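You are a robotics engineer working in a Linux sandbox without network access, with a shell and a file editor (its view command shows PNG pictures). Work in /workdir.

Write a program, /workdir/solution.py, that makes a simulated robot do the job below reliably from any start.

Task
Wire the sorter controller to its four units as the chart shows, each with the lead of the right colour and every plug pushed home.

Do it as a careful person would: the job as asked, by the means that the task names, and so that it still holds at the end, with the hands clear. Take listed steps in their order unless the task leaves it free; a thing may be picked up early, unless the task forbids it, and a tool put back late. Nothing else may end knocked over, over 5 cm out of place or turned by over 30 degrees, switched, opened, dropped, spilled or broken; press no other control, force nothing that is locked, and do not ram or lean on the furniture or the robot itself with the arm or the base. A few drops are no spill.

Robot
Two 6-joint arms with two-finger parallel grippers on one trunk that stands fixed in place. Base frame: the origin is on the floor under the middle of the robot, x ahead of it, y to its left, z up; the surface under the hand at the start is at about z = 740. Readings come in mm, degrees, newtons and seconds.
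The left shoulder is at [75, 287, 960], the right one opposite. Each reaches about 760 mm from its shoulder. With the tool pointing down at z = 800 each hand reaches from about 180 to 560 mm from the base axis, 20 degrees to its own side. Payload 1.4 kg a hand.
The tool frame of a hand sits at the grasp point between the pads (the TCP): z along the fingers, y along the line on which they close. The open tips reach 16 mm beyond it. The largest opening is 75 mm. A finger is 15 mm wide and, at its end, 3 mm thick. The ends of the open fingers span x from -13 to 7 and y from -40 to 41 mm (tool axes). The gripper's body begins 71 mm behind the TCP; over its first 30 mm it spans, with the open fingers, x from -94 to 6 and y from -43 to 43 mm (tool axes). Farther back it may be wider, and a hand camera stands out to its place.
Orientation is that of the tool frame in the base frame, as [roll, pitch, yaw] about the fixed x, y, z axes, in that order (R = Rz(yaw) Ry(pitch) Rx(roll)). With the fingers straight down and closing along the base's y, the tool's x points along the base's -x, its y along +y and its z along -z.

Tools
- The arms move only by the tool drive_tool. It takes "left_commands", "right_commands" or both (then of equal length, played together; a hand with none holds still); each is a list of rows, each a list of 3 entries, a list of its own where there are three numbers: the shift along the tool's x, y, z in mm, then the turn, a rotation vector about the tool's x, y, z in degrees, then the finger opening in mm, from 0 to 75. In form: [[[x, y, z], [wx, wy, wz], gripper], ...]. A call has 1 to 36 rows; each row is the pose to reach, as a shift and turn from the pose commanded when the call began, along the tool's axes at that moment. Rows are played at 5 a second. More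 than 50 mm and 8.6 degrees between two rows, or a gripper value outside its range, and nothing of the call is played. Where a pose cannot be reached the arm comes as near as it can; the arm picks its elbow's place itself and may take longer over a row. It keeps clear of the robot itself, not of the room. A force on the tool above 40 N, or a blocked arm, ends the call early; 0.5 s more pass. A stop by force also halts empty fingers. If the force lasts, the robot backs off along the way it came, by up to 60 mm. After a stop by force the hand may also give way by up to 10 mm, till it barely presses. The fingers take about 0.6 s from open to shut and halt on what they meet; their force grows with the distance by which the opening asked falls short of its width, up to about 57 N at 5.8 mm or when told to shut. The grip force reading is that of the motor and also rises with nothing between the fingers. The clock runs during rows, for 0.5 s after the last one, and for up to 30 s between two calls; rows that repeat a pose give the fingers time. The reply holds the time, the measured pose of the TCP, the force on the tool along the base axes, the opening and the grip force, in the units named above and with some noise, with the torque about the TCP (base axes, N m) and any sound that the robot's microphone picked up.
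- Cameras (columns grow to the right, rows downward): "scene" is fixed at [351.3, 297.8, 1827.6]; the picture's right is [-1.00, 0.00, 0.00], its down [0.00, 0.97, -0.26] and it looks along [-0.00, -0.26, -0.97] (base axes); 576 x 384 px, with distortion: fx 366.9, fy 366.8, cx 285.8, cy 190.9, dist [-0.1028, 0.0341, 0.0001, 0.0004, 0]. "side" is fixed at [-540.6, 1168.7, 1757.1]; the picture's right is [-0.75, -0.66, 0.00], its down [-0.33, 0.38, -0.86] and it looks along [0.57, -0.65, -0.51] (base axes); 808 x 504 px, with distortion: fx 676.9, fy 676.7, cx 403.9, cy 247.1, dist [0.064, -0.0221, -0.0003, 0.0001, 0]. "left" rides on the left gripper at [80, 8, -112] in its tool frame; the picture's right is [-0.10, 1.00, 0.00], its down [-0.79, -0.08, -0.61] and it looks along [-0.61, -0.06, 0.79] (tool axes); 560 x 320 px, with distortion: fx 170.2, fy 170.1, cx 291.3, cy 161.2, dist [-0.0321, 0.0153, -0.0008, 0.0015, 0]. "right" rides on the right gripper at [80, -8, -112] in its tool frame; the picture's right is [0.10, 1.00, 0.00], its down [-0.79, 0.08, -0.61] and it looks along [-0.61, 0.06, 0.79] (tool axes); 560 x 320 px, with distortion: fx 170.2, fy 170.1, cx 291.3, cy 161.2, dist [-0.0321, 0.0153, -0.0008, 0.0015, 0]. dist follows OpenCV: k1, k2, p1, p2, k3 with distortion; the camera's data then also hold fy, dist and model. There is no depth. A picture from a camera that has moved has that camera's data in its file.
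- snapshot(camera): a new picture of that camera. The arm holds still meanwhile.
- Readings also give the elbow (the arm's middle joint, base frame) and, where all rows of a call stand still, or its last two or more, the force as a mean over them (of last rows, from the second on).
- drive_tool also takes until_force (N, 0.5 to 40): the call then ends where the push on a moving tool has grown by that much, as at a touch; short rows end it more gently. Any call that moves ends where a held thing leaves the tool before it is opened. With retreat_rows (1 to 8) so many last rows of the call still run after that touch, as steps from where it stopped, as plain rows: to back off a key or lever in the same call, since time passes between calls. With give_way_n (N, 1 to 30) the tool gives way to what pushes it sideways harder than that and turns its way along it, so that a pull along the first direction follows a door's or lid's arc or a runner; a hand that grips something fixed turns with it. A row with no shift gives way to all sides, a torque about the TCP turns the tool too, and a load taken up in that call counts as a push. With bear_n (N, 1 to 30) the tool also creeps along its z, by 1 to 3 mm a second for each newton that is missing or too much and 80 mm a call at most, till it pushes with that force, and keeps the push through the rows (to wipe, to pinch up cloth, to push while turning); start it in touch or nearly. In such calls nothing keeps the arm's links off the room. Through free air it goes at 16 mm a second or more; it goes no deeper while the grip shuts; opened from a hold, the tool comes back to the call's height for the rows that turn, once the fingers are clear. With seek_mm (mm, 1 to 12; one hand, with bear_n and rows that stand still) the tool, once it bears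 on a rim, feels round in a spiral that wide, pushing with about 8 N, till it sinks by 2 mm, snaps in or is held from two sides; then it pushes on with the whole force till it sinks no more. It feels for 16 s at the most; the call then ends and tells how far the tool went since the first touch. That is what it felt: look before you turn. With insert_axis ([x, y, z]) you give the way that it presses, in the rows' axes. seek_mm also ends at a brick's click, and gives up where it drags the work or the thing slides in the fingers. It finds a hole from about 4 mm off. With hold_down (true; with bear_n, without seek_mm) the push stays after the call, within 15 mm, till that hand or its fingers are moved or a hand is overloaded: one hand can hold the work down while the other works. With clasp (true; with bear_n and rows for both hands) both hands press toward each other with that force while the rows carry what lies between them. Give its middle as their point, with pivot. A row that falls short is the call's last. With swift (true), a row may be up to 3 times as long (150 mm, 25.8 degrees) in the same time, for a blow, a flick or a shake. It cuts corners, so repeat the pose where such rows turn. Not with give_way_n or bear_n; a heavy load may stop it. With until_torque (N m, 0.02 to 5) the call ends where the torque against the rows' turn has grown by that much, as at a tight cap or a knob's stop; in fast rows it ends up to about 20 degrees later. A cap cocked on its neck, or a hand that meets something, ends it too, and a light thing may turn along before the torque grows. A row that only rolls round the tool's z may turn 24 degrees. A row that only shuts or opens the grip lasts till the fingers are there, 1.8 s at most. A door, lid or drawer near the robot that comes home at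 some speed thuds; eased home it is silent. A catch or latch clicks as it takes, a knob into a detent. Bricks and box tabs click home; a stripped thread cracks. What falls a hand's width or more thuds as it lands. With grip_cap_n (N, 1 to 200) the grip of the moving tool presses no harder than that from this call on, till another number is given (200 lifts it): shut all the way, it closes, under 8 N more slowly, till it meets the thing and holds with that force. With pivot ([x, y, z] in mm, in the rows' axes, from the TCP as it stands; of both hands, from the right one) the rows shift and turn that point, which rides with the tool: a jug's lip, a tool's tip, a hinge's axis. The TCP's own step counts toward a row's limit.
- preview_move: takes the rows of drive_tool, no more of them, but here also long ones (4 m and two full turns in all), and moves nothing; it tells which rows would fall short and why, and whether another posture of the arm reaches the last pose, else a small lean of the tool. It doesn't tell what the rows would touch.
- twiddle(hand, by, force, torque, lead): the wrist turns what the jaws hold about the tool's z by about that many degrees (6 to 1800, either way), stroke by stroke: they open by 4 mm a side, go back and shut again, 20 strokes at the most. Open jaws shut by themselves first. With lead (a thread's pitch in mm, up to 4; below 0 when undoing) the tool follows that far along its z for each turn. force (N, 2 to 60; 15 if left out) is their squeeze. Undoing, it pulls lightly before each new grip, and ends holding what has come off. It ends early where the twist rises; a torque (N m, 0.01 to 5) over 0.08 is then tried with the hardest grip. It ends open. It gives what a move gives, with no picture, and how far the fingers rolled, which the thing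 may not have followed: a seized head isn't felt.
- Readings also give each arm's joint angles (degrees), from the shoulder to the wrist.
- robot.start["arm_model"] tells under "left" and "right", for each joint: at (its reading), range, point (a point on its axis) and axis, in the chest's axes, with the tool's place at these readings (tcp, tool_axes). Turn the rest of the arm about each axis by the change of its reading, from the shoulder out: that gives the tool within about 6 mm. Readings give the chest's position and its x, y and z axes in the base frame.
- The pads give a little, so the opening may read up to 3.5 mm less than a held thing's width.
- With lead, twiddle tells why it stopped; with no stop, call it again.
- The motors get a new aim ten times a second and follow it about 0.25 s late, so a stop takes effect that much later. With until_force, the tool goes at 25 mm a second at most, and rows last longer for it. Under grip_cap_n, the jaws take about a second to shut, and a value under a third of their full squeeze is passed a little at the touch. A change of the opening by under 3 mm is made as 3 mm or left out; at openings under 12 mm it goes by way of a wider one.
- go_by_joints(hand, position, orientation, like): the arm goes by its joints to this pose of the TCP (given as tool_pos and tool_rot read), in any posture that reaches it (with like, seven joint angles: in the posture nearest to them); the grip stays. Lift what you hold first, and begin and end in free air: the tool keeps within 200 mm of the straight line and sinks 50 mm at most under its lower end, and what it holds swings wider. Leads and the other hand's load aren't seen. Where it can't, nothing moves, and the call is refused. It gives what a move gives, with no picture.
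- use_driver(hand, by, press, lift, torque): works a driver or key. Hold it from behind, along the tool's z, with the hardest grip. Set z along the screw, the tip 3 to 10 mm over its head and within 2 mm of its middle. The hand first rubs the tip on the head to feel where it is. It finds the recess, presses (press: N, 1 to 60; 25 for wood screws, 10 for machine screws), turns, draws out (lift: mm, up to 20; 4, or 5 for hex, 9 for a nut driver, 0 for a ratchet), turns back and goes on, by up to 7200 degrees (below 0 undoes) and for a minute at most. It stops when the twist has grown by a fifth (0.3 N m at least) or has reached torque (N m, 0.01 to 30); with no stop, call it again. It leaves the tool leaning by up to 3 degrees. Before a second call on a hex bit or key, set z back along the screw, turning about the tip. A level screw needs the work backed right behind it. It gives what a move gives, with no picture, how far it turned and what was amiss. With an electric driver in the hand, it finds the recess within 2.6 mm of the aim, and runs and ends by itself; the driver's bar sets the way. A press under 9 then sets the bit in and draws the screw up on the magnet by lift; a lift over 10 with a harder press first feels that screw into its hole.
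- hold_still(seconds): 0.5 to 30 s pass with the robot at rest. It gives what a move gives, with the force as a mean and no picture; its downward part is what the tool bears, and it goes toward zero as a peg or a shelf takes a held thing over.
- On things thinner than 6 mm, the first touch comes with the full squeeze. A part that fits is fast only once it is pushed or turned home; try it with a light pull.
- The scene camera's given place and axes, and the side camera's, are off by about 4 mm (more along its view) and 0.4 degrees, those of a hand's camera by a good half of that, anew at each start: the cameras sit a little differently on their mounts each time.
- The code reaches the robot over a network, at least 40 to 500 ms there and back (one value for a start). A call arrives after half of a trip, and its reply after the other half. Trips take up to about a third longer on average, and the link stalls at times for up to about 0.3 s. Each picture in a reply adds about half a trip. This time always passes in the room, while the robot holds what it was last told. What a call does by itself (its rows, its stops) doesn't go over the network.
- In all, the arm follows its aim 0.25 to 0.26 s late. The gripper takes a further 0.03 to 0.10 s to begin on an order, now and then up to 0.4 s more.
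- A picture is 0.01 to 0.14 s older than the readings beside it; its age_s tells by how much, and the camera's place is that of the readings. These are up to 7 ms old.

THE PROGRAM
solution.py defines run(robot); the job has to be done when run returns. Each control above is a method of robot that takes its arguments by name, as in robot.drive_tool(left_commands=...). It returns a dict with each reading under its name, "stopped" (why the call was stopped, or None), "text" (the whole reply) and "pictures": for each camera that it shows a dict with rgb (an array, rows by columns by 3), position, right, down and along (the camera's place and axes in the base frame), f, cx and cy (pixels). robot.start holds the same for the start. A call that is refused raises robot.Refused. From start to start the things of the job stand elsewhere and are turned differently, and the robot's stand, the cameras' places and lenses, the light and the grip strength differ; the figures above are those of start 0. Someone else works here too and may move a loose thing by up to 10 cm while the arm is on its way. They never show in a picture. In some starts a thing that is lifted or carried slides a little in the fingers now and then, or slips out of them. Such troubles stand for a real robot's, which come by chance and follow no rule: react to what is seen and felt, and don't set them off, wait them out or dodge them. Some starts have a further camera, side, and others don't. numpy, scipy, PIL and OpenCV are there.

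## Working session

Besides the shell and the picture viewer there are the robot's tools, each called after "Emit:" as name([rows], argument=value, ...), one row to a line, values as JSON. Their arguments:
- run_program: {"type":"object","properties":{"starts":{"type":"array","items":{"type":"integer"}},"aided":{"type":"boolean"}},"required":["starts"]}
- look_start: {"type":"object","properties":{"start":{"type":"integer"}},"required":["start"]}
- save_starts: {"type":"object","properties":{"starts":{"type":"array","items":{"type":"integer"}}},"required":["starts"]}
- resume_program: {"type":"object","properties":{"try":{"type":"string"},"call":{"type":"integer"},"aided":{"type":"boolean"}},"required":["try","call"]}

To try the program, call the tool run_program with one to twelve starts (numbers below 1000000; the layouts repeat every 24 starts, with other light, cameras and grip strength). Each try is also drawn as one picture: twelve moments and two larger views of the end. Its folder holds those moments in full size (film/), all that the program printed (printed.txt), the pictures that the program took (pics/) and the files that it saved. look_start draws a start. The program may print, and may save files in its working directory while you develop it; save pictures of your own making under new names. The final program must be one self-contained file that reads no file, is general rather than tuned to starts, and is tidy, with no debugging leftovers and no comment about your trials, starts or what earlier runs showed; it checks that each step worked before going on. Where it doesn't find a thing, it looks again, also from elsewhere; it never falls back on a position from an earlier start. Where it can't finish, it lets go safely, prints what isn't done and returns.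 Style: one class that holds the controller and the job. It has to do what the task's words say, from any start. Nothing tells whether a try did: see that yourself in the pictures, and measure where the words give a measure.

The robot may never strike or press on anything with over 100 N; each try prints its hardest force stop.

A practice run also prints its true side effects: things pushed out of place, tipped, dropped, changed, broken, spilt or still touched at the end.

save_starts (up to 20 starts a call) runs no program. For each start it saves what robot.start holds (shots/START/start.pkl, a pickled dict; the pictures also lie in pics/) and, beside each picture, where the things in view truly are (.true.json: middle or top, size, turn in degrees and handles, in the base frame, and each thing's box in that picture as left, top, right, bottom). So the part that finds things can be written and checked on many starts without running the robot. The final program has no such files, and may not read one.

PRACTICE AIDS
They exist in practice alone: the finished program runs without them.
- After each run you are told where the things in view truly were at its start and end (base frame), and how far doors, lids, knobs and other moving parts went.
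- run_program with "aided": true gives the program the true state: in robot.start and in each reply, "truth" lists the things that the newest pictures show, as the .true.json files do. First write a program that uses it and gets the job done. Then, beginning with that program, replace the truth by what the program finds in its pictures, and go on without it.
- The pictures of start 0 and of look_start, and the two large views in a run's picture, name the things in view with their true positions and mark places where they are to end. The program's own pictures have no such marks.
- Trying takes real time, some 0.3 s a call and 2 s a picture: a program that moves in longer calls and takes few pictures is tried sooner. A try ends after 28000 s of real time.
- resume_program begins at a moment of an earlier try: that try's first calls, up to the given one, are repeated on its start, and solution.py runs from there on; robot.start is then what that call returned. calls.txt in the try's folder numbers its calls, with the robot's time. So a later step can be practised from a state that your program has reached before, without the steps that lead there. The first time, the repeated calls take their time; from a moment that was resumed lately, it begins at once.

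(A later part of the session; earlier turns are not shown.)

View /workdir/v/a1.png

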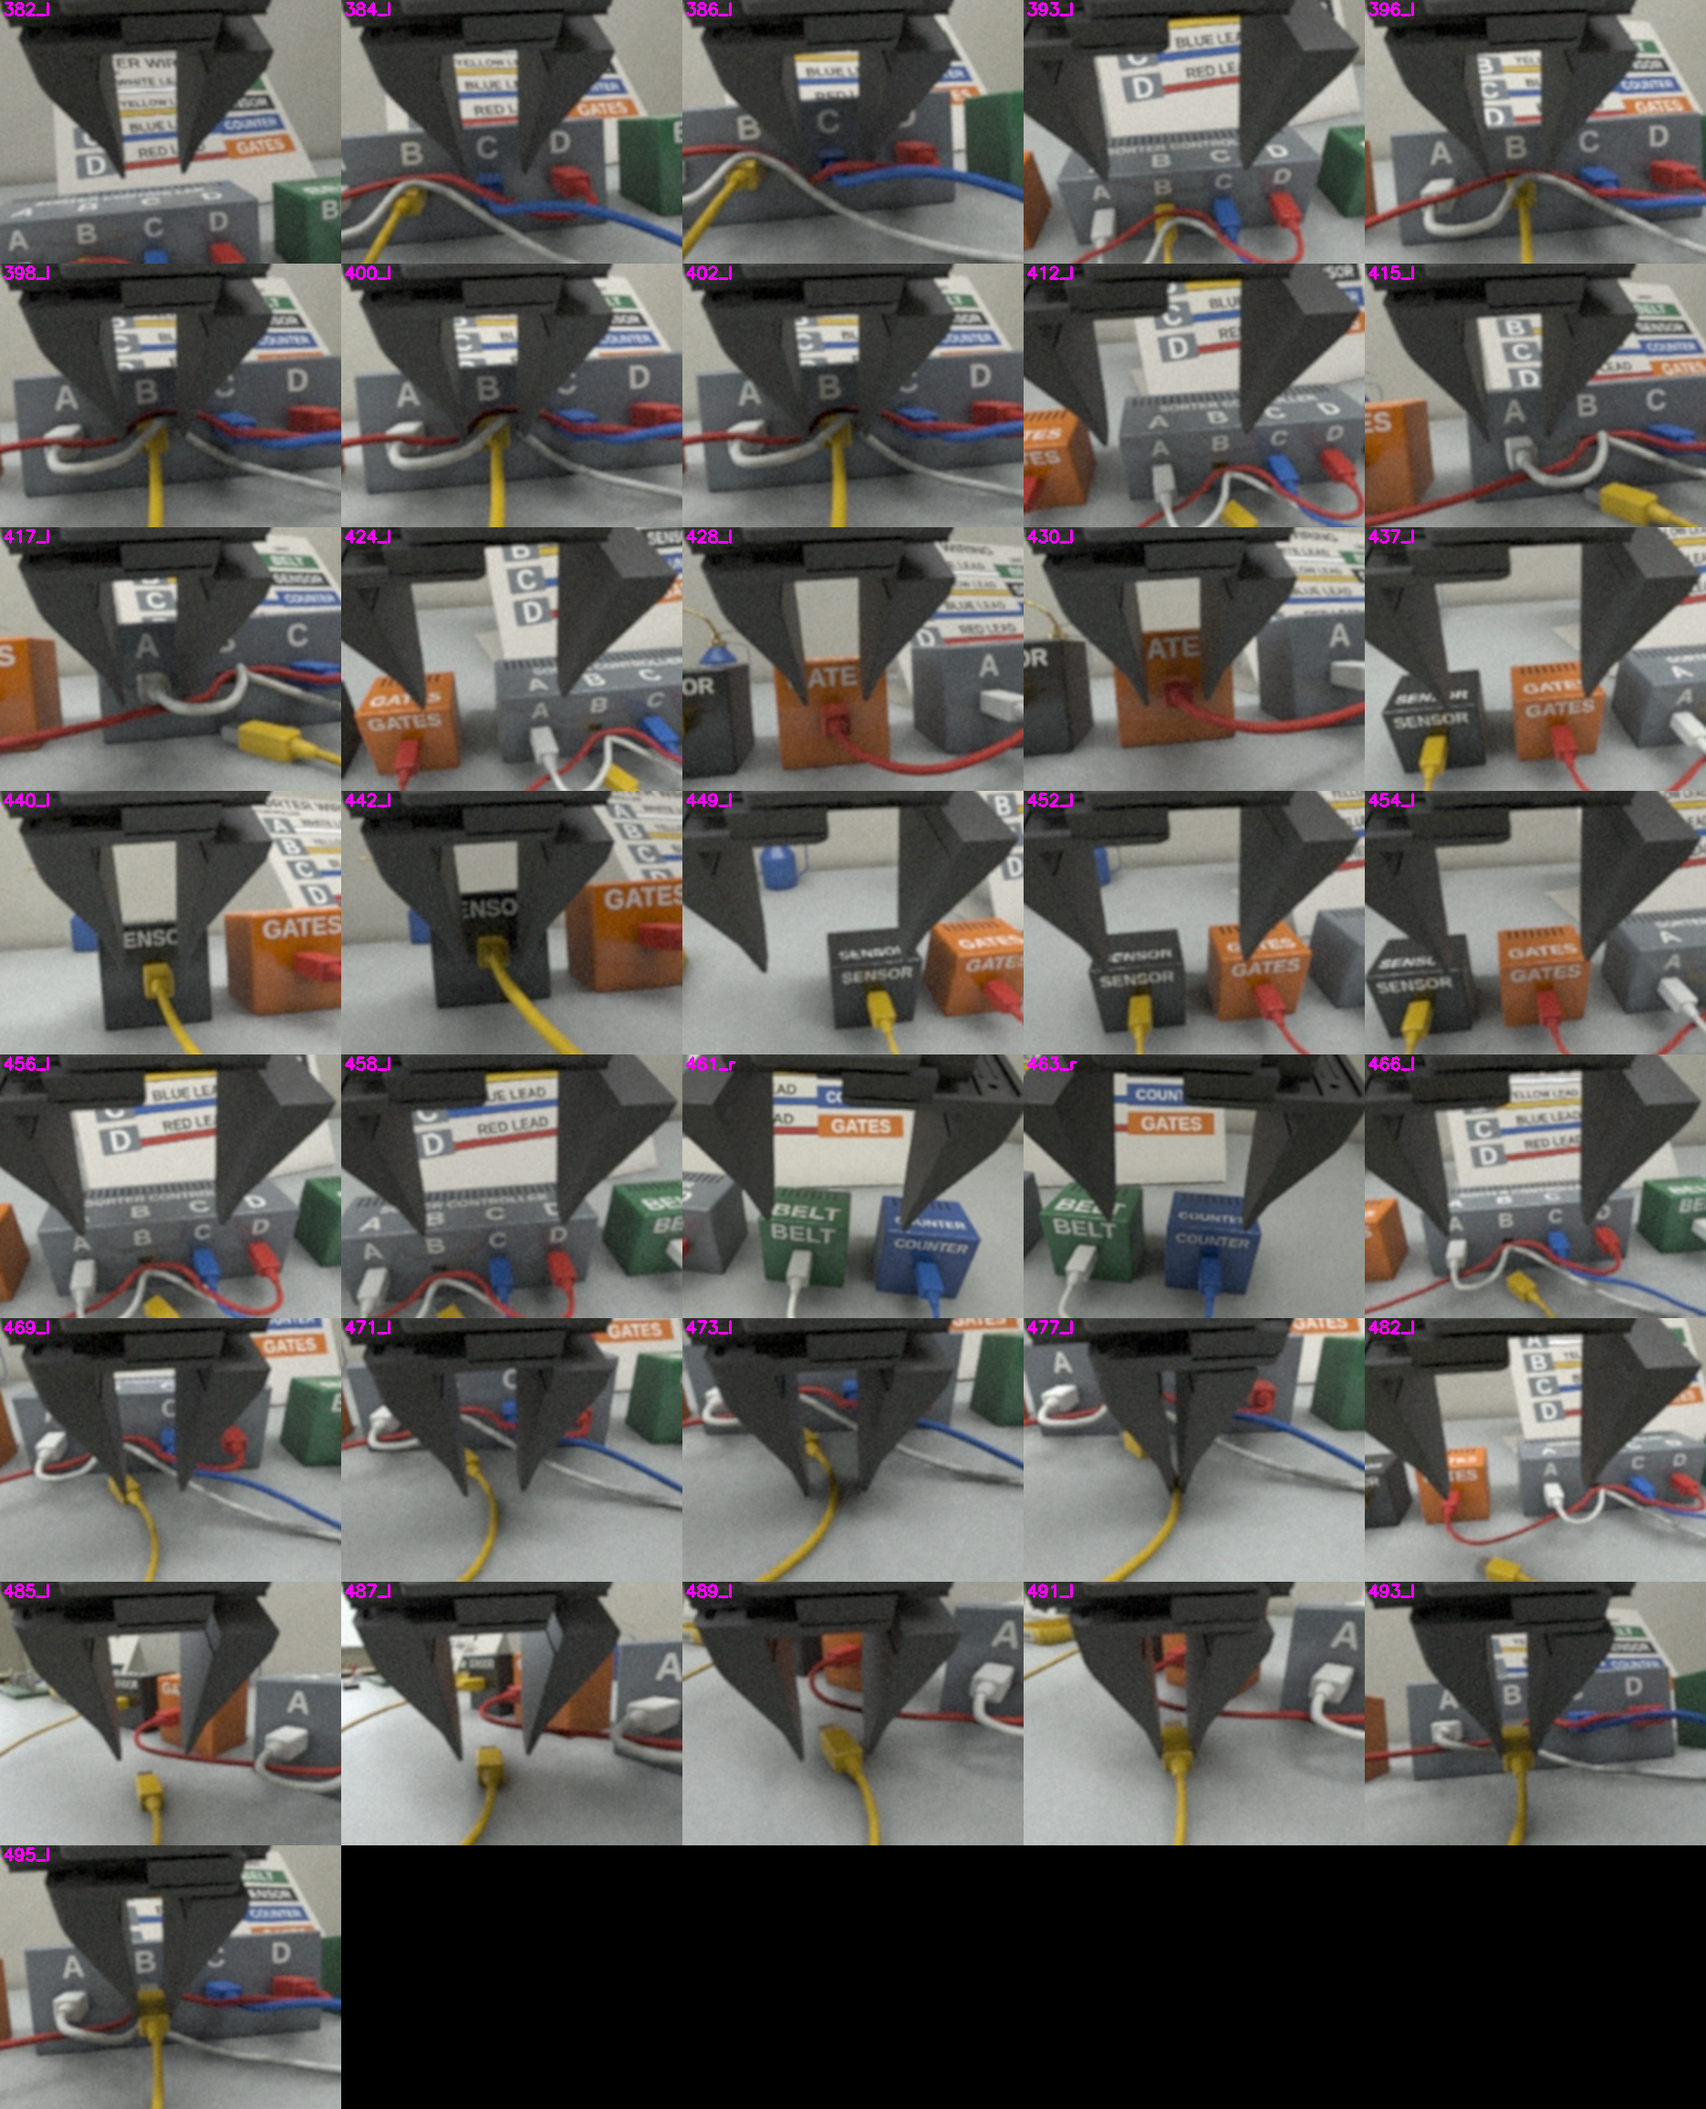

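View /workdir/v/a2.png

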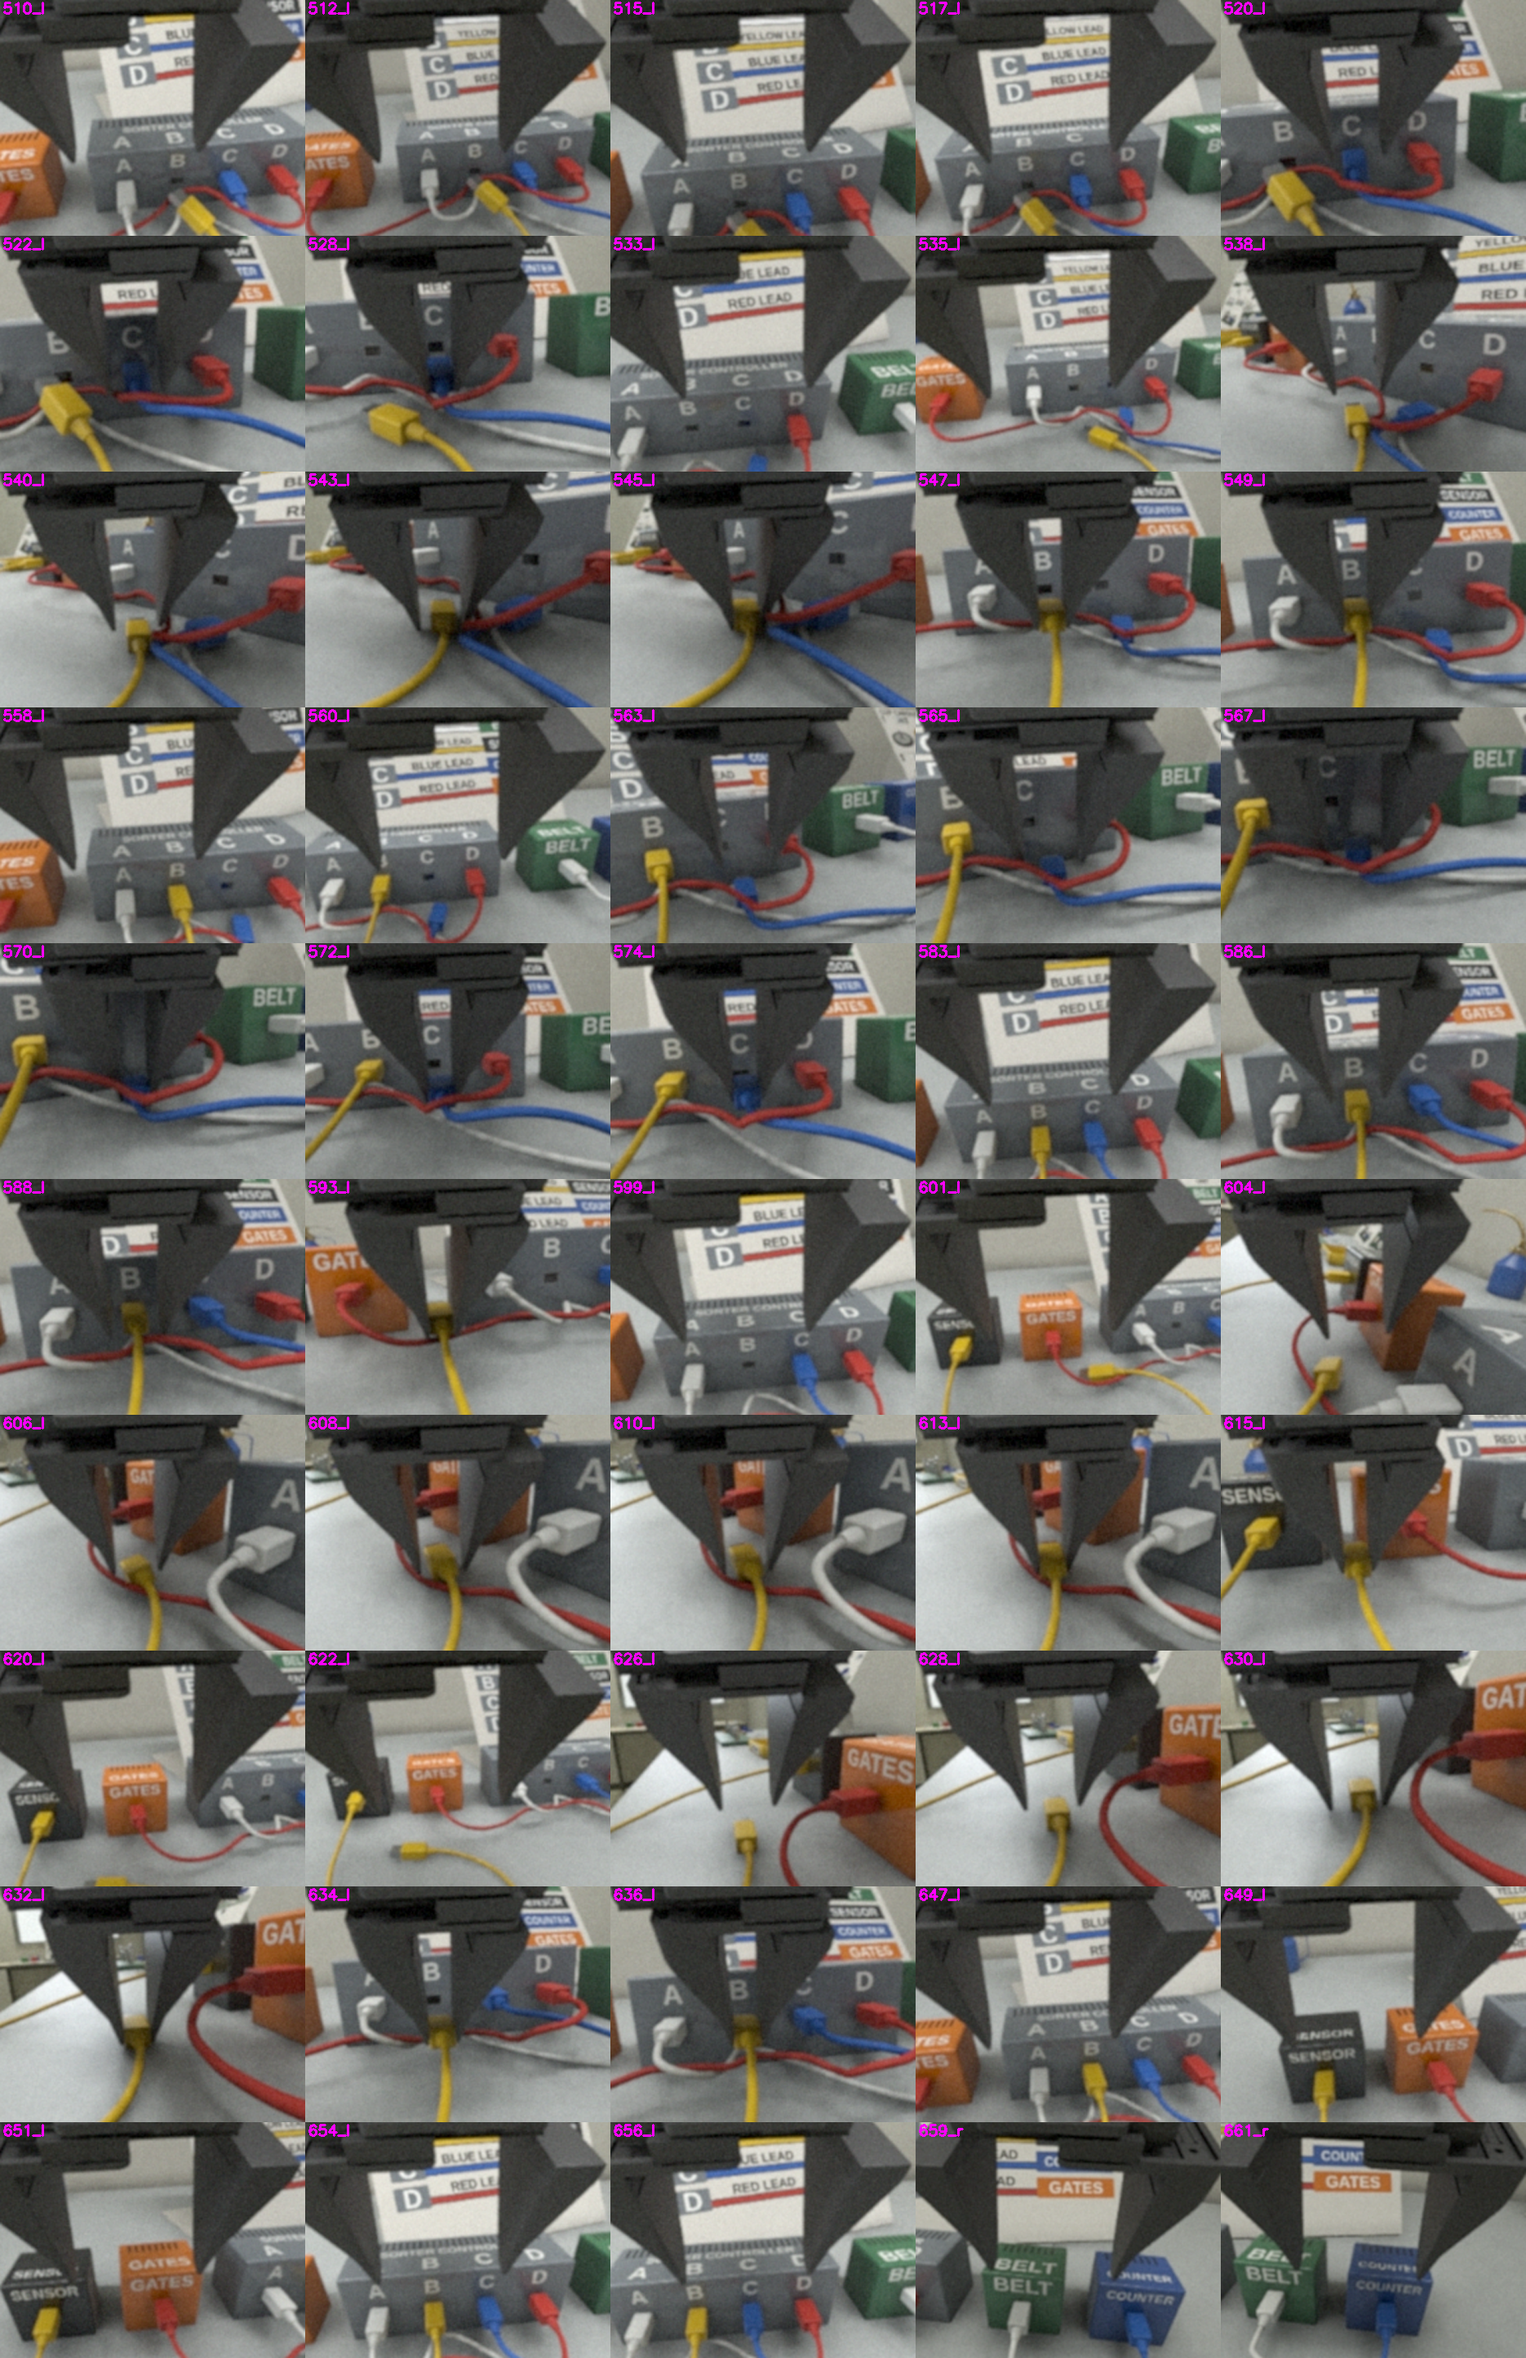

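```bash
cd /workdir && ls *.py | tr '\n' ' ' && echo && cat mk.py && for r in runs/066_start159 runs/066_start168 runs/066_start169 runs/066_start170 runs/066_start171; do echo $r; grep -A7 "== push again" $r/printed.txt | grep -E "push again|miss|shut|push " | awk '{$1=""; printf "%s |", $0} /push [0-9]/{print ""}' | cut -c1-220; done; grep -n "BARE_GRIP =\|GRIP =\|TILT =" src/00_head.py
```

```text
base.py cal0.py cal_arm.py cal_box.py cal_plug.py dev.py ed.py geo.py kin.py lay.py mk.py mkres.py montage.py show.py show2.py showp.py sm.py solution.py t_again.py t_agree.py t_att.py t_bad.py t_before.py t_bias.py t_book.py t_case.py t_cmd.py t_col.py t_cr.py t_d.py t_depth.py t_depth2.py t_edge.py t_endgap.py t_find.py t_flip.py t_fol.py t_fol2.py t_fol3.py t_fric.py t_gap.py t_gapstat.py t_give.py t_grip.py t_grip2.py t_gx.py t_h.py t_haul.py t_haul2.py t_home.py t_hull.py t_hull2.py t_inhand.py t_jump.py t_jump2.py t_lane.py t_look.py t_lying.py t_miss.py t_nose.py t_off.py t_plan.py t_plug.py t_port.py t_push.py t_reach.py t_roll.py t_rolled.py t_row.py t_same.py t_scale.py t_scan.py t_seat.py t_seat2.py t_seat3.py t_seat4.py t_seat5.py t_share.py t_side.py t_slip.py t_stiff.py t_stop.py t_stops.py t_strip.py t_taut.py t_thr.py t_thr2.py t_tidy.py t_tip.py t_tr.py t_truth.py t_w.py t_wrong.py t_wrong0.py t_x.py views.py 
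"""build solution.py: no argument = final (debug lines stripped), else with the recorder and exp/ARG.py"""
import sys, dev
s=dev.source()
if len(sys.argv)>1:
    s+=open('exp/rec.py').read()+open(f'exp/{sys.argv[1]}.py').read()
else:
    s=''.join(l for l in s.splitlines(True) if not l.rstrip().endswith('# dbg'))+open('exp/final.py').read()
compile(s,'solution.py','exec'); open('solution.py','w').write(s); print(len(s.splitlines()),'lines')
runs/066_start159
runs/066_start168
runs/066_start169
runs/066_start170
runs/066_start171
48:    TILT = 38.0
49:    GRIP = np.array([-23.0, 0.0, -6.5])  # of the fingertips, in a plug's frame
50:    FRONT_GRIP = 14  # so much farther ahead for a plug whose rear lies against another
51:    BARE_GRIP = 15.45  # the opening reads less than this on a plug alone
52:    EDGE_GRIP = ((17.5, 20.5), (18, 40))  # the opening on a plug that stands on an edge, and its roll
```

```bash
cd /workdir && ls runs | grep -E "^06[45]" ; for d in runs/064* runs/065*; do echo $d; tail -40 $d/solution.py | cut -c1-160; break; done; grep -n "def press" -A32 src/*.py | cut -d- -f3- | cut -c1-160 | head -80; grep -n "def play" -A40 src/*.py | cut -d- -f3- | cut -c1-160
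```

```text
064_start159
065_start159
runs/064_start159
class Recorder:
    def __init__(s, robot):
        s.r = robot; s.start = robot.start; s.Refused = robot.Refused; s.n = 0; s.g = open("notes.pkl", "wb")
        s.f = open("rec.pkl", "wb"); _pickle.dump(("start", {}, s.start), s.f)
    def note(s, tag, value):
        _pickle.dump((s.n, tag, value), s.g); s.g.flush()
    def __getattr__(s, name):
        def call(**kw):
            try:
                o = getattr(s.r, name)(**kw)
            except s.Refused as e:
                _pickle.dump((name, kw, "REFUSED " + str(e)), s.f); log("REFUSED", name, e); raise
            s.n += 1
            _pickle.dump((name, kw, dict(o)), s.f); s.f.flush()
            return o
        return call
def f1(a): return '[' + ' '.join('%.1f' % x for x in a) + ']'
def run(robot):
    J = SorterWiring(Recorder(robot))
    J.row = J.pose((483.0, 4.6, 740))
    hand, socket = "left", "SENSOR"
    def truth(cam="left"):
        v = J.robot.snapshot(camera=cam)
        return [(t["centre"], t["yaw"], t["tilt"]) for t in v["truth"] if t["name"].startswith("yellow plug") and t["centre"][1] > 100]
    try:
        log("start", J.robot.start.get("heard"), J.robot.start["text"][:600], truth())
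        J.arms[hand].opening = 0.0
        for _ in range(2):
            v = J.look(hand); log("look", v.match.agree, f1(J.tip(hand)))
        pin = np.linalg.inv(J.tool(hand)) @ J.socket_pose(socket, 12)
        for force in (22, 27):
            J.push(hand, pin, socket, force)
            log("pushed", force, J.reading["stopped"], truth())
        J.press(hand, [J.tool(hand)] * 2, (0, 0), pin[:3, 3]); log("eased", truth())
        J.set_fingers(hand, 28, grip_cap_n=200); log("opened", truth())
        J.let_go(hand); log("gone", truth())
        J.seated[socket] = 0
        J.inspect(330, 260, 210); log("end", J.seated, truth())
    except Exception:
        log(_tb.format_exc()); raise
src/30_motion.py:75:    def press(self, hand, poses, pushes, point):
        """Goes through world poses near by, pushing toward the boxes with so many newtons in each."""
        to_base = np.linalg.inv(self.correction(hand, self.read_joints(hand)))
        return self.follow(hand, to_base @ np.array(poses), np.outer(pushes, to_base[:3, 0]), point)

    def set_fingers(self, hand, opening, **options):
        self.arms[hand].opening = opening
        if not self.play(hand, [self.arms[hand].commanded] * 3, **options):
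            self.play(hand, [self.arms[hand].commanded] * 3, **options)

    def tip(self, hand):
        return self.apply(self.tool(hand), self.FINGERTIP)

    def way_up(self, hand):
        """The poses, if any, that take a low hand back from the boxes and up to where it is free."""
        x, _, z = self.tip(hand)
        if z > self.FREE_HEIGHT - 15:
            return []
        poses = [self.pose((np.clip(-50 - x, -20, 0) - back, 0, self.FREE_HEIGHT - z)) @ self.tool(hand)
                 for back in range(0, 81, 20)]
        return [max(poses, key=lambda pose: min(self.ease(hand, pose), -6))]

    def park(self, hand):
        """Takes a hand to its own side, high and clear of the work."""
        arm, place = self.arms[hand], (340, 470 if hand == "left" else -470, self.BENCH_Z + 210)
        for _ in range(3):
            if not arm.parked:
                arm.parked = self.rise_and_move(hand, np.linalg.inv(self.row) @ self.hand_pose(place, 0, 20))

    def rise_and_move(self, hand, target):
        """Takes the empty hand up and then to a pose in free air; tells whether it got there."""
        if self.arms[hand].adrift:
            if self.way_up(hand):

src/80_job.py:271:    def press_pin(self, hand, pin, socket, places, pushes):
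        poses = [self.socket_pose(socket, *place) @ np.linalg.inv(pin) for place in places]
        return self.press(hand, poses, pushes, pin[:3, 3])

    def feel_for_socket(self, hand, pin, socket, height, side):
        """Rubs the pin to and fro over the box's face toward a height; tells whether the socket caught it."""
        x, _, z = self.pin_place(hand, pin, socket)
        sweep = side * np.r_[8 * np.sin(np.arange(1, 18) * np.pi / 4), 11, 13, 13]
        heights = np.interp(np.arange(len(sweep)), (1, 14), (z, height))
        self.press_pin(hand, pin, socket, np.c_[np.full(len(sweep), x), sweep, heights], np.full(len(sweep), 2.5))
        log(self.robot.n, "   feel", height, f1((x, _, z)), f1(self.pin_place(hand, pin, socket)))  # dbg
        return abs(self.pin_place(hand, pin, socket)[1]) < 3.8

    def push(self, hand, pin, socket, force):
        """One straight push, or pull, that rises to a force and falls off again; tells whether nothing stopped it."""
        shares = np.array([0.15, 0.45, 0.75, 1, 1, 0.65, 0.3, 0.1])
        ahead = np.outer(np.minimum(1.4 * np.arange(len(shares)), 4), (np.sign(force), 0, 0))
        went_on = self.press_pin(hand, pin, socket, self.pin_place(hand, pin, socket) + ahead, shares * force)
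        log(self.robot.n, "   push", force, 0, f1(self.pin_place(hand, pin, socket)), self.heard)  # dbg
        return went_on

    def push_home(self, hand, pin, socket, forces=(22, 27), entered=False):
        """Pushes a plug in, harder each time, until it snaps; tells whether it has entered its socket."""
        start = self.pin_place(hand, pin, socket)[0]
        self.heard.discard("snap")
        for force in forces:
            if not self.push(hand, pin, socket, force):
                self.push(hand, pin, socket, 16)
            if "snap" in self.heard:
                self.latched.add(socket)
                return True
            if not entered and self.pin_place(hand, pin, socket)[0] < start + 1.8:
                return False
src/30_motion.py:16:    def play(self, hand, poses, **options):
        """Drives through base-frame poses; tells whether nothing stopped the arm."""
        arm = self.arms[hand]
        for first in range(0, len(poses), 36):
            part = poses[first:first + 36]
            steps = [np.linalg.inv(arm.commanded) @ pose for pose in part]
            rows = [[step[:3, 3].tolist(), Rotation.from_matrix(step[:3, :3]).as_rotvec(degrees=True).tolist(),
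                     float(arm.opening)] for step in steps]
            self.reading = self.robot.drive_tool(**{hand + "_commands": rows}, **options)
            self.heard |= {sound for sound in ("snap", "pop") if sound in str(self.reading.get("heard"))}
            arm.commanded, arm.parked = part[-1], False
            if self.reading.get("heard"): log(self.robot.n, "   heard", self.reading["heard"])  # dbg
            if self.reading["stopped"] or "out of reach" in self.reading["text"]:
                log(self.robot.n, "   STOP", self.reading["stopped"] or "out of reach")  # dbg
                arm.commanded, arm.adrift = self.read_pose(hand), True
                return False
        return True

    def resync(self, hand):
        """After a stop the commanded pose is known only roughly; this sets it anew, in free air."""
        arm, pose = self.arms[hand], self.read_pose(hand)
        try:
            self.reading = self.robot.go_by_joints(
                hand=hand, position=list(self.reading[hand + "_tool_pos"]),
                orientation=list(self.reading[hand + "_tool_rot"]), like=list(self.reading[hand + "_joint angles"]))
        except self.robot.Refused:
            pass
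        arm.commanded, arm.adrift = pose, False

    def follow(self, hand, path, forces=None, point=(0, 0, 0), **options):
        """Drives along base-frame poses, pushing at a point of the tool with a force for each.

        The joints are soft and have friction, so each is commanded ahead by what it
        trails and by what it gives under the force.
        """
        arm = self.arms[hand]
        joints = self.solve_joints(hand, self.read_pose(hand), self.read_joints(hand))[0]
        slack = self.solve_joints(hand, arm.commanded, joints)[0] - joints - self.DROOP
        slack = np.clip(slack, -1.3 * self.FRICTION, 1.3 * self.FRICTION)
        commands = [arm.commanded]
        for pose, force in zip(path, np.zeros((len(path), 3)) if forces is None else forces):
```

```bash
cd /workdir && for r in runs/066_start159 runs/066_start168 runs/066_start169 runs/066_start170 runs/066_start171 runs/066_start154; do echo $r; ls $r | tr '\n' ' '; echo; done; grep -c . runs/066_start159/printed.txt; tail -70 runs/066_start169/printed.txt | cut -c1-140; cat exp/rec.py exp/job.py exp/final.py; ls exp
```

```text
runs/066_start159
calls.txt film film.png log.txt notes.pkl pics printed.txt rec.pkl solution.py 
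runs/066_start168
calls.txt film film.png log.txt notes.pkl pics printed.txt rec.pkl solution.py 
runs/066_start169
calls.txt film film.png log.txt notes.pkl pics printed.txt rec.pkl solution.py 
runs/066_start170
calls.txt film film.png log.txt notes.pkl pics printed.txt rec.pkl solution.py 
runs/066_start171
calls.txt film film.png log.txt notes.pkl pics printed.txt rec.pkl solution.py 
runs/066_start154
calls.txt film film.png log.txt notes.pkl pics printed.txt rec.pkl solution.py 
1
All eight plugs are home.


# ---------------------------------------------------------------- development recorder
import pickle as _pickle, time as _time, traceback as _tb
np.set_printoptions(precision=1, suppress=True, linewidth=220)
_LOG = []
def log(*a):
    if not _LOG: _LOG.append(open("log.txt", "w"))
    print(*a, file=_LOG[0], flush=True)
class Recorder:
    def __init__(s, robot):
        s.r = robot; s.start = robot.start; s.Refused = robot.Refused; s.n = 0; s.g = open("notes.pkl", "wb")
        s.f = open("rec.pkl", "wb"); _pickle.dump(("start", {}, s.start), s.f)
    def note(s, tag, value):
        _pickle.dump((s.n, tag, value), s.g); s.g.flush()
    def __getattr__(s, name):
        def call(**kw):
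            try:
                o = getattr(s.r, name)(**kw)
            except s.Refused as e:
                _pickle.dump((name, kw, "REFUSED " + str(e)), s.f); log("REFUSED", name, e); raise
            s.n += 1
            _pickle.dump((name, kw, dict(o)), s.f); s.f.flush()
            return o
        return call
def f1(a): return '[' + ' '.join('%.1f' % x for x in a) + ']'
def run(robot):
    J = SorterWiring(Recorder(robot))
    try:
        J.wire()
    except Exception:
        log(_tb.format_exc()); raise


def run(robot):
    SorterWiring(robot).wire()
boot.py
common.py
e1.py
e2.py
e3.py
e4.py
final.py
gap.py
job.py
near.py
rec.py
res.py
roll.py
side.py
survey.py
```

```bash
cd /workdir && for r in runs/066_start159 runs/066_start168 runs/066_start169 runs/066_start170 runs/066_start171; do echo $r; python3 - "$r" <<'E'
import sys,re
L=open(sys.argv[1]+'/log.txt').read().splitlines()
on=False;cur=''
for l in L:
    if '==' in l:
        if cur: print(cur[:250])
        on='push again' in l; cur=l.split('again')[1].split()[0] if on else ''
    elif on and any(k in l for k in ('miss','shut','STOP',' push ')):
        cur+=' | '+' '.join(l.split()[1:]).replace('set()','')
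if cur: print(cur[:250])
E
done; cat mkres.py; cat exp/res.py | tail -30
```

```text
runs/066_start159
COUNTER | miss [1.8 -0.7 2.0] [-1.5, 0.1, 0.6] | shut 14.8 58.7 | push 22 0 [14.2 0.2 0.2]  | push 27 0 [14.3 0.5 0.0]  | push 31 0 [14.6 0.0 -0.2] 
BELT | miss [-0.4 0.8 0.4] [-1.2, 0.1, 0.4] | shut 14.6 58.9 | push 22 0 [10.6 -0.1 0.1]  | push 27 0 [10.8 -0.2 0.0]  | push 31 0 [10.9 -0.2 0.2] 
D | miss [0.0 0.7 -0.6] [-1.2, -1.5, 0.6] | shut 14.6 59.2 | push 22 0 [10.9 -0.6 0.2]  | push 27 0 [11.2 -0.6 0.2]  | push 31 0 [11.2 -0.4 0.2] 
C | miss [-0.4 -0.8 -0.8] [-1.3, -1.8, 1.2] | shut 14.8 58.9 | push 22 0 [14.1 0.1 0.1]  | push 27 0 [14.3 0.1 0.2]  | push 31 0 [14.5 0.1 0.4] 
B | miss [0.3 0.1 0.1] [-1.0, -1.4, 0.5] | shut 14.6 58.8 | push 22 0 [14.1 -0.3 -0.3]  | push 27 0 [14.4 -0.4 -0.1]  | push 31 0 [14.4 -0.3 -0.2] 
A | miss [0.4 1.7 0.8] [-1.1, 1.1, 1.2] | shut 14.8 58.7 | push 22 0 [10.7 0.6 -0.3]  | push 27 0 [11.1 0.9 -0.1]  | push 31 0 [11.2 1.0 0.0] 
GATES | miss [-0.1 1.9 0.6] [-0.3, 0.6, 0.8] | shut 15.1 59.1 | push 22 0 [11.1 0.4 -0.0]  | push 27 0 [11.4 0.4 0.0]  | push 31 0 [11.5 0.4 0.0] 
SENSOR | miss [1.1 2.4 -0.6] [-0.9, 0.6, 0.4] | shut 15.1 59.1 | push 22 0 [13.9 0.1 0.3]  | push 27 0 [13.9 1.3 0.1]  | push 31 0 [14.2 0.3 0.2] 
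runs/066_start168
C | miss [-0.7 -1.3 0.1] [-0.3, -0.9, 0.8] | shut 14.7 56.8 | push 22 0 [9.5 -0.4 0.0]  | push 27 0 [16.1 -0.5 0.2] {'snap'}
SENSOR | miss [0.2 2.4 4.5] [-0.9, 0.2, 0.9] | miss [1.2 0.6 -0.1] [0.1, 0.7, 1.5] | shut 15.0 57.4 | push 22 0 [14.3 2.7 -0.0]  | push 27 0 [14.4 2.7 0.4]  | push 31 0 [14.8 3.0 0.5] 
GATES | miss [1.4 0.6 0.1] [-0.2, 0.5, 1.7] | shut 15.0 57.1 | push 22 0 [10.6 0.5 0.2]  | push 27 0 [10.8 0.8 0.1]  | push 31 0 [11.0 0.8 0.5] 
A | miss [0.7 0.5 -0.2] [-1.5, 1.2, 0.5] | shut 15.0 56.7 | push 22 0 [11.2 1.0 0.5]  | push 27 0 [11.4 1.8 0.7]  | push 31 0 [11.6 2.2 0.7] 
B | miss [2.1 -2.0 2.0] [-1.3, 2.2, 0.8] | shut 14.7 56.8 | push 22 0 [14.2 1.0 0.3]  | push 27 0 [14.4 1.5 0.0]  | push 31 0 [14.9 1.8 0.5] 
C | miss [-0.0 -0.1 0.9] [-1.4, -0.4, 0.7] | shut 14.7 56.7 | push 22 0 [14.0 -0.4 -0.1]  | push 27 0 [14.1 -0.4 0.1]  | push 31 0 [14.4 -0.2 0.1] 
D | miss [-0.6 -0.1 0.2] [-1.2, -0.8, 0.5] | shut 15.0 57.1 | push 22 0 [11.1 0.3 -0.1]  | push 27 0 [11.3 0.2 -0.3]  | push 31 0 [11.2 0.7 0.1] 
BELT | miss [0.9 -1.5 -0.2] [-1.9, -0.2, 1.1] | shut 14.7 57.1 | push 22 0 [11.0 0.2 0.0]  | push 27 0 [11.0 0.3 0.0]  | push 31 0 [11.2 0.4 0.1] 
COUNTER | miss [-0.9 1.6 -1.6] [-1.1, 0.4, 0.6] | shut 14.7 57.3 | push 22 0 [14.2 0.0 0.1]  | push 27 0 [14.7 0.0 0.2]  | push 31 0 [14.6 -0.5 -0.0] 
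runs/066_start169
SENSOR | miss [3.1 2.1 -1.0] [-1.8, -0.6, 1.0] | shut 14.8 56.2 | STOP stopped in row 9 (left hand): the force on the tool passed its limit at 40 N (the readings are from after the stop); the commanded pose is now the measured one | push 22 0 [13.2 0
GATES | miss [0.1 -0.5 -0.4] [-1.2, -0.7, 0.4] | shut 14.8 55.9 | push 22 0 [11.0 -1.5 0.1]  | push 27 0 [10.6 -0.4 0.0]  | push 31 0 [11.0 -1.0 0.3] 
A | miss [1.0 1.3 0.5] [-2.1, -0.1, 1.0] | shut 14.8 55.9 | push 22 0 [10.9 0.7 0.1]  | push 27 0 [11.1 0.7 -0.1]  | push 31 0 [11.3 0.6 0.6] 
B | miss [0.1 -0.7 1.0] [-1.2, 0.7, 1.0] | shut 14.8 56.0 | push 22 0 [14.1 0.6 0.1]  | push 27 0 [14.1 1.0 0.1]  | push 31 0 [14.4 1.2 0.3] 
C | miss [0.4 -0.1 0.1] [-0.9, 0.7, 0.2] | shut 14.8 56.0 | push 22 0 [13.5 0.6 -0.1]  | push 27 0 [14.0 0.9 0.2]  | push 31 0 [14.2 1.3 0.1] 
D | miss [0.8 -0.4 3.0] [-1.2, -0.1, 0.3] | miss [0.7 0.0 -0.1] [-1.4, 1.1, 1.1] | shut 14.8 56.8 | push 22 0 [10.6 0.8 0.1]  | push 27 0 [10.7 1.2 0.3]  | push 31 0 [11.0 1.1 0.5] 
BELT | miss [0.7 -4.7 -8.2] [-0.6, 0.0, 0.8] | miss [4.6 -1.2 -4.0] [0.6, 0.9, -1.1] | miss [1.9 -0.8 -5.3] [0.7, -0.4, -0.6] | shut 15.1 56.5 | push 22 0 [11.6 -2.8 -1.0]  | push 27 0 [12.3 -3.4 -1.2]  | STOP stopped in row 8 (right hand): the force
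COUNTER | miss [-0.6 -0.9 -0.3] [-1.2, 0.7, 0.8] | shut 15.1 55.7 | push 22 0 [13.7 -0.3 -0.5]  | push 27 0 [14.1 -0.1 -0.6]  | push 31 0 [14.0 -0.1 -0.2] 
runs/066_start170
COUNTER | miss [-1.7 -2.3 -0.5] [-2.0, -0.8, 0.5] | shut 14.9 50.9 | push 22 0 [13.9 0.6 -0.2]  | push 27 0 [14.1 1.0 -0.2]  | push 31 0 [14.1 1.0 -0.2] 
BELT | miss [1.6 0.3 3.4] [-1.4, -0.7, 0.9] | miss [-1.5 -1.7 -0.6] [-2.4, 0.2, 0.8] | shut 14.9 51.2 | push 22 0 [11.0 -2.1 0.5]  | push 27 0 [10.7 -2.8 -0.2]  | push 31 0 [11.1 -2.2 0.0] 
D | miss [-0.0 -1.3 1.8] [-1.9, -0.4, 0.3] | shut 14.6 50.7 | push 22 0 [10.9 -1.2 -0.0]  | push 27 0 [10.8 -1.3 0.3]  | push 31 0 [10.9 -1.0 0.8] 
C | miss [0.9 -0.8 2.0] [-1.2, 0.0, 0.9] | shut 14.6 50.8 | push 22 0 [14.0 -1.1 -0.0]  | push 27 0 [14.3 -1.5 0.1]  | push 31 0 [14.4 -1.7 0.0] 
B | miss [-0.2 -1.8 0.4] [-3.5, -0.2, 0.8] | shut 14.9 51.0 | push 22 0 [14.3 -0.9 -0.2]  | push 27 0 [14.7 -1.5 -0.1]  | push 31 0 [14.6 -1.6 0.8] 
A | miss [-0.6 -2.0 -0.8] [-2.0, -1.7, 1.0] | shut 14.9 51.5 | push 22 0 [11.0 -1.3 0.4]  | push 27 0 [11.7 -1.6 0.8]  | push 31 0 [11.8 -1.5 0.9] 
GATES | miss [-1.7 0.8 -1.3] [-1.0, 1.2, 1.4] | shut 14.9 50.9 | push 22 0 [10.6 0.7 0.0]  | push 27 0 [10.9 0.9 0.4]  | push 31 0 [10.8 1.1 0.4] 
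SENSOR | miss [-0.4 0.0 -1.2] [-2.3, 0.3, 0.8] | shut 15.2 51.2 | push 22 0 [14.1 0.3 -0.0]  | push 27 0 [14.3 0.7 -0.3]  | STOP stopped in row 8 (left hand): the force on the tool passed its limit at 40 N (the readings are from after the stop); the 
runs/066_start171
COUNTER | miss [-1.0 -1.1 -1.7] [-0.5, 1.2, 0.6] | shut 15.1 51.0 | push 22 0 [14.2 1.2 2.3] {'snap'}
COUNTER | miss [0.2 -1.5 0.1] [-0.9, 1.0, 0.5] | shut 14.8 51.0 | push 22 0 [14.2 -0.6 -0.2]  | push 27 0 [14.7 -0.3 -0.3]  | push 31 0 [14.8 1.0 -0.3] 
BELT | miss [-1.5 -2.4 -1.2] [-3.1, -0.4, 2.4] | shut 15.1 51.3 | push 22 0 [10.5 0.4 -0.1]  | push 27 0 [10.9 0.8 -0.3]  | push 31 0 [11.1 1.2 -0.0] 
D | miss [1.6 1.9 2.1] [-1.4, -0.7, 0.1] | shut 14.8 50.7 | push 22 0 [10.4 -0.1 -0.3]  | push 27 0 [10.7 0.1 -0.3]  | push 31 0 [10.9 0.3 -0.1] 
C | miss [-0.1 -0.6 0.6] [-1.8, -1.4, 1.6] | shut 14.8 51.1 | push 22 0 [13.7 -0.2 0.1]  | push 27 0 [14.1 0.1 0.5]  | push 31 0 [14.6 0.2 0.7] 
B | miss [0.9 -0.5 1.3] [-1.3, 0.9, 0.0] | shut 14.8 50.6 | push 22 0 [14.1 1.1 0.3]  | push 27 0 [14.6 1.4 0.2]  | push 31 0 [14.7 1.6 0.3] 
A | miss [-0.3 0.7 -1.0] [-1.6, 0.0, 1.4] | shut 15.1 51.0 | push 22 0 [10.9 0.9 0.1]  | push 27 0 [10.9 0.8 -0.2]  | STOP stopped in row 9 (left hand): the force on the tool passed its limit at 40 N (the readings are from after the stop); the comman
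GATES | miss [0.7 -0.1 0.0] [-0.8, -0.5, 0.7] | shut 14.8 51.7 | push 22 0 [10.8 1.1 0.3]  | push 27 0 [11.0 1.3 0.1]  | push 31 0 [11.3 1.7 -0.2] 
SENSOR | miss [-1.0 2.5 -1.0] [-2.2, 0.5, 0.8] | shut 15.1 51.2 | push 22 0 [13.8 1.5 -0.1]  | push 27 0 [14.0 1.6 0.0]  | push 31 0 [14.0 1.6 -0.2] 
"""mkres.py RUN:CALL:SOCKET ... : a solution.py that, resumed at one of these moments, handles that socket once"""
import sys,re,os
from t_truth import row_of
cases=[]
for a in sys.argv[1:]:
    run,n,s=a.split(':'); t=[float(l.split()[1]) for l in open(f'runs/{run}/calls.txt') if l.split()[0]==n][0]
    cases.append((t,[float(x) for x in row_of(run)[:2]],s))
open('exp/res.py','w').write(f'''def run(robot):
    J = SorterWiring(Recorder(robot))
    t, row, socket = min({cases}, key=lambda c: abs(c[0] - robot.start["t"]))
    J.row = J.pose((*row, 740))
    try:
        for h in J.HANDS: J.arms[h].adrift = True
        for h in J.HANDS: J.park(h)
        J.view_from(J.view_pose(-90, 300), "left")
        for y in (240, 30, -240, 0): J.inspect(y)
        J.latched = {{s for s in J.seated if J.seated[s] < 1.2}}
        if socket == "ALL": J.fill_sockets()
        for s in socket.split(",") if socket != "ALL" else ():
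            if s[0] == "+": J.push_again(s[1:])
            elif s not in J.seated: J.handle(s, J.locate(s), True)
        log("END", J.seated)
    except Exception:
        log(_tb.format_exc()); raise
''')
os.system('python3 mk.py res'); print(cases)
def run(robot):
    J = SorterWiring(Recorder(robot))
    t, row, socket = min([(617.6, [483.0, 4.6], 'ALL')], key=lambda c: abs(c[0] - robot.start["t"]))
    J.row = J.pose((*row, 740))
    try:
        for h in J.HANDS: J.arms[h].adrift = True
        for h in J.HANDS: J.park(h)
        J.view_from(J.view_pose(-90, 300), "left")
        for y in (240, 30, -240, 0): J.inspect(y)
        J.latched = {s for s in J.seated if J.seated[s] < 1.2}
        if socket == "ALL": J.fill_sockets()
        for s in socket.split(",") if socket != "ALL" else ():
            if s[0] == "+": J.push_again(s[1:])
            elif s not in J.seated: J.handle(s, J.locate(s), True)
        log("END", J.seated)
    except Exception:
        log(_tb.format_exc()); raise
```

```bash
cd /workdir && grep -n "lift" src/*.py | grep -v "^src/80_job.py.*\"\"\"" | cut -c1-190; grep -n "def new_grasp" -A8 src/*.py | cut -c1-190; cat ed.py; sed -n '345,366p' runs/067_start176/calls.txt
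```

```text
src/60_plan.py:55:        plain = dict(hand=None, tilt=self.TILT, slant=1, opening=30, ahead=0, aside=0, lift=0, roll=0, crossed=False)
src/60_plan.py:63:        tip = self.apply(self.pose((x, y, max(z, lowest)), yaw), (-back, grasp.aside, up + grasp.lift))
src/80_job.py:56:            grasp.lift = 6
src/80_job.py:83:        return miss - (grasp.ahead, grasp.aside, grasp.lift)
src/80_job.py:106:        if miss[2] < (3 if grasp.lift else 6.5):
src/80_job.py:433:        if grasp.lift or grasp.ahead or not (plug_in and self.suits(hand, grip, socket)):
src/60_plan.py:53:    def new_grasp(self, **choices):
src/60_plan.py-54-        """A way to take a plug: the plain one, but for the given choices."""
src/60_plan.py-55-        plain = dict(hand=None, tilt=self.TILT, slant=1, opening=30, ahead=0, aside=0, lift=0, roll=0, crossed=False)
src/60_plan.py-56-        return SimpleNamespace(**{**plain, **choices})
src/60_plan.py-57-
src/60_plan.py-58-    def grasp_pose(self, pose, grasp, back=0.0, up=0.0):
src/60_plan.py-59-        """The tool's pose at the grip on a plug in that pose, or so far back and up from it."""
src/60_plan.py-60-        yaw, pitch, _ = self.angles(pose)
src/60_plan.py-61-        x, y, z = self.apply(pose, self.GRIP + (grasp.ahead, 0, 0))
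def sub(f,a,b,n=1):
    s=open('/workdir/src/'+f).read(); assert s.count(a)==n,(f,a,s.count(a)); open('/workdir/src/'+f,'w').write(s.replace(a,b))
def cut(f,start,end,new):
    s=open('/workdir/src/'+f).read(); a=s.index(start); b=s.index(end,a); open('/workdir/src/'+f,'w').write(s[:a]+new+s[b:])
345 571.7 s drive_tool
346 573.8 s drive_tool
347 575.4 s drive_tool
348 575.6 s snapshot
349 577.8 s drive_tool
350 579.5 s drive_tool
351 579.6 s snapshot
352 581.9 s drive_tool
353 582.0 s snapshot
354 583.8 s drive_tool
355 583.9 s snapshot
356 585.4 s drive_tool
357 585.5 s snapshot
358 587.7 s drive_tool
359 589.2 s drive_tool
360 591.4 s drive_tool
361 592.5 s drive_tool
362 593.9 s drive_tool
363 595.7 s drive_tool
364 596.6 s go_by_joints
365 598.2 s drive_tool
366 598.4 s snapshot
```

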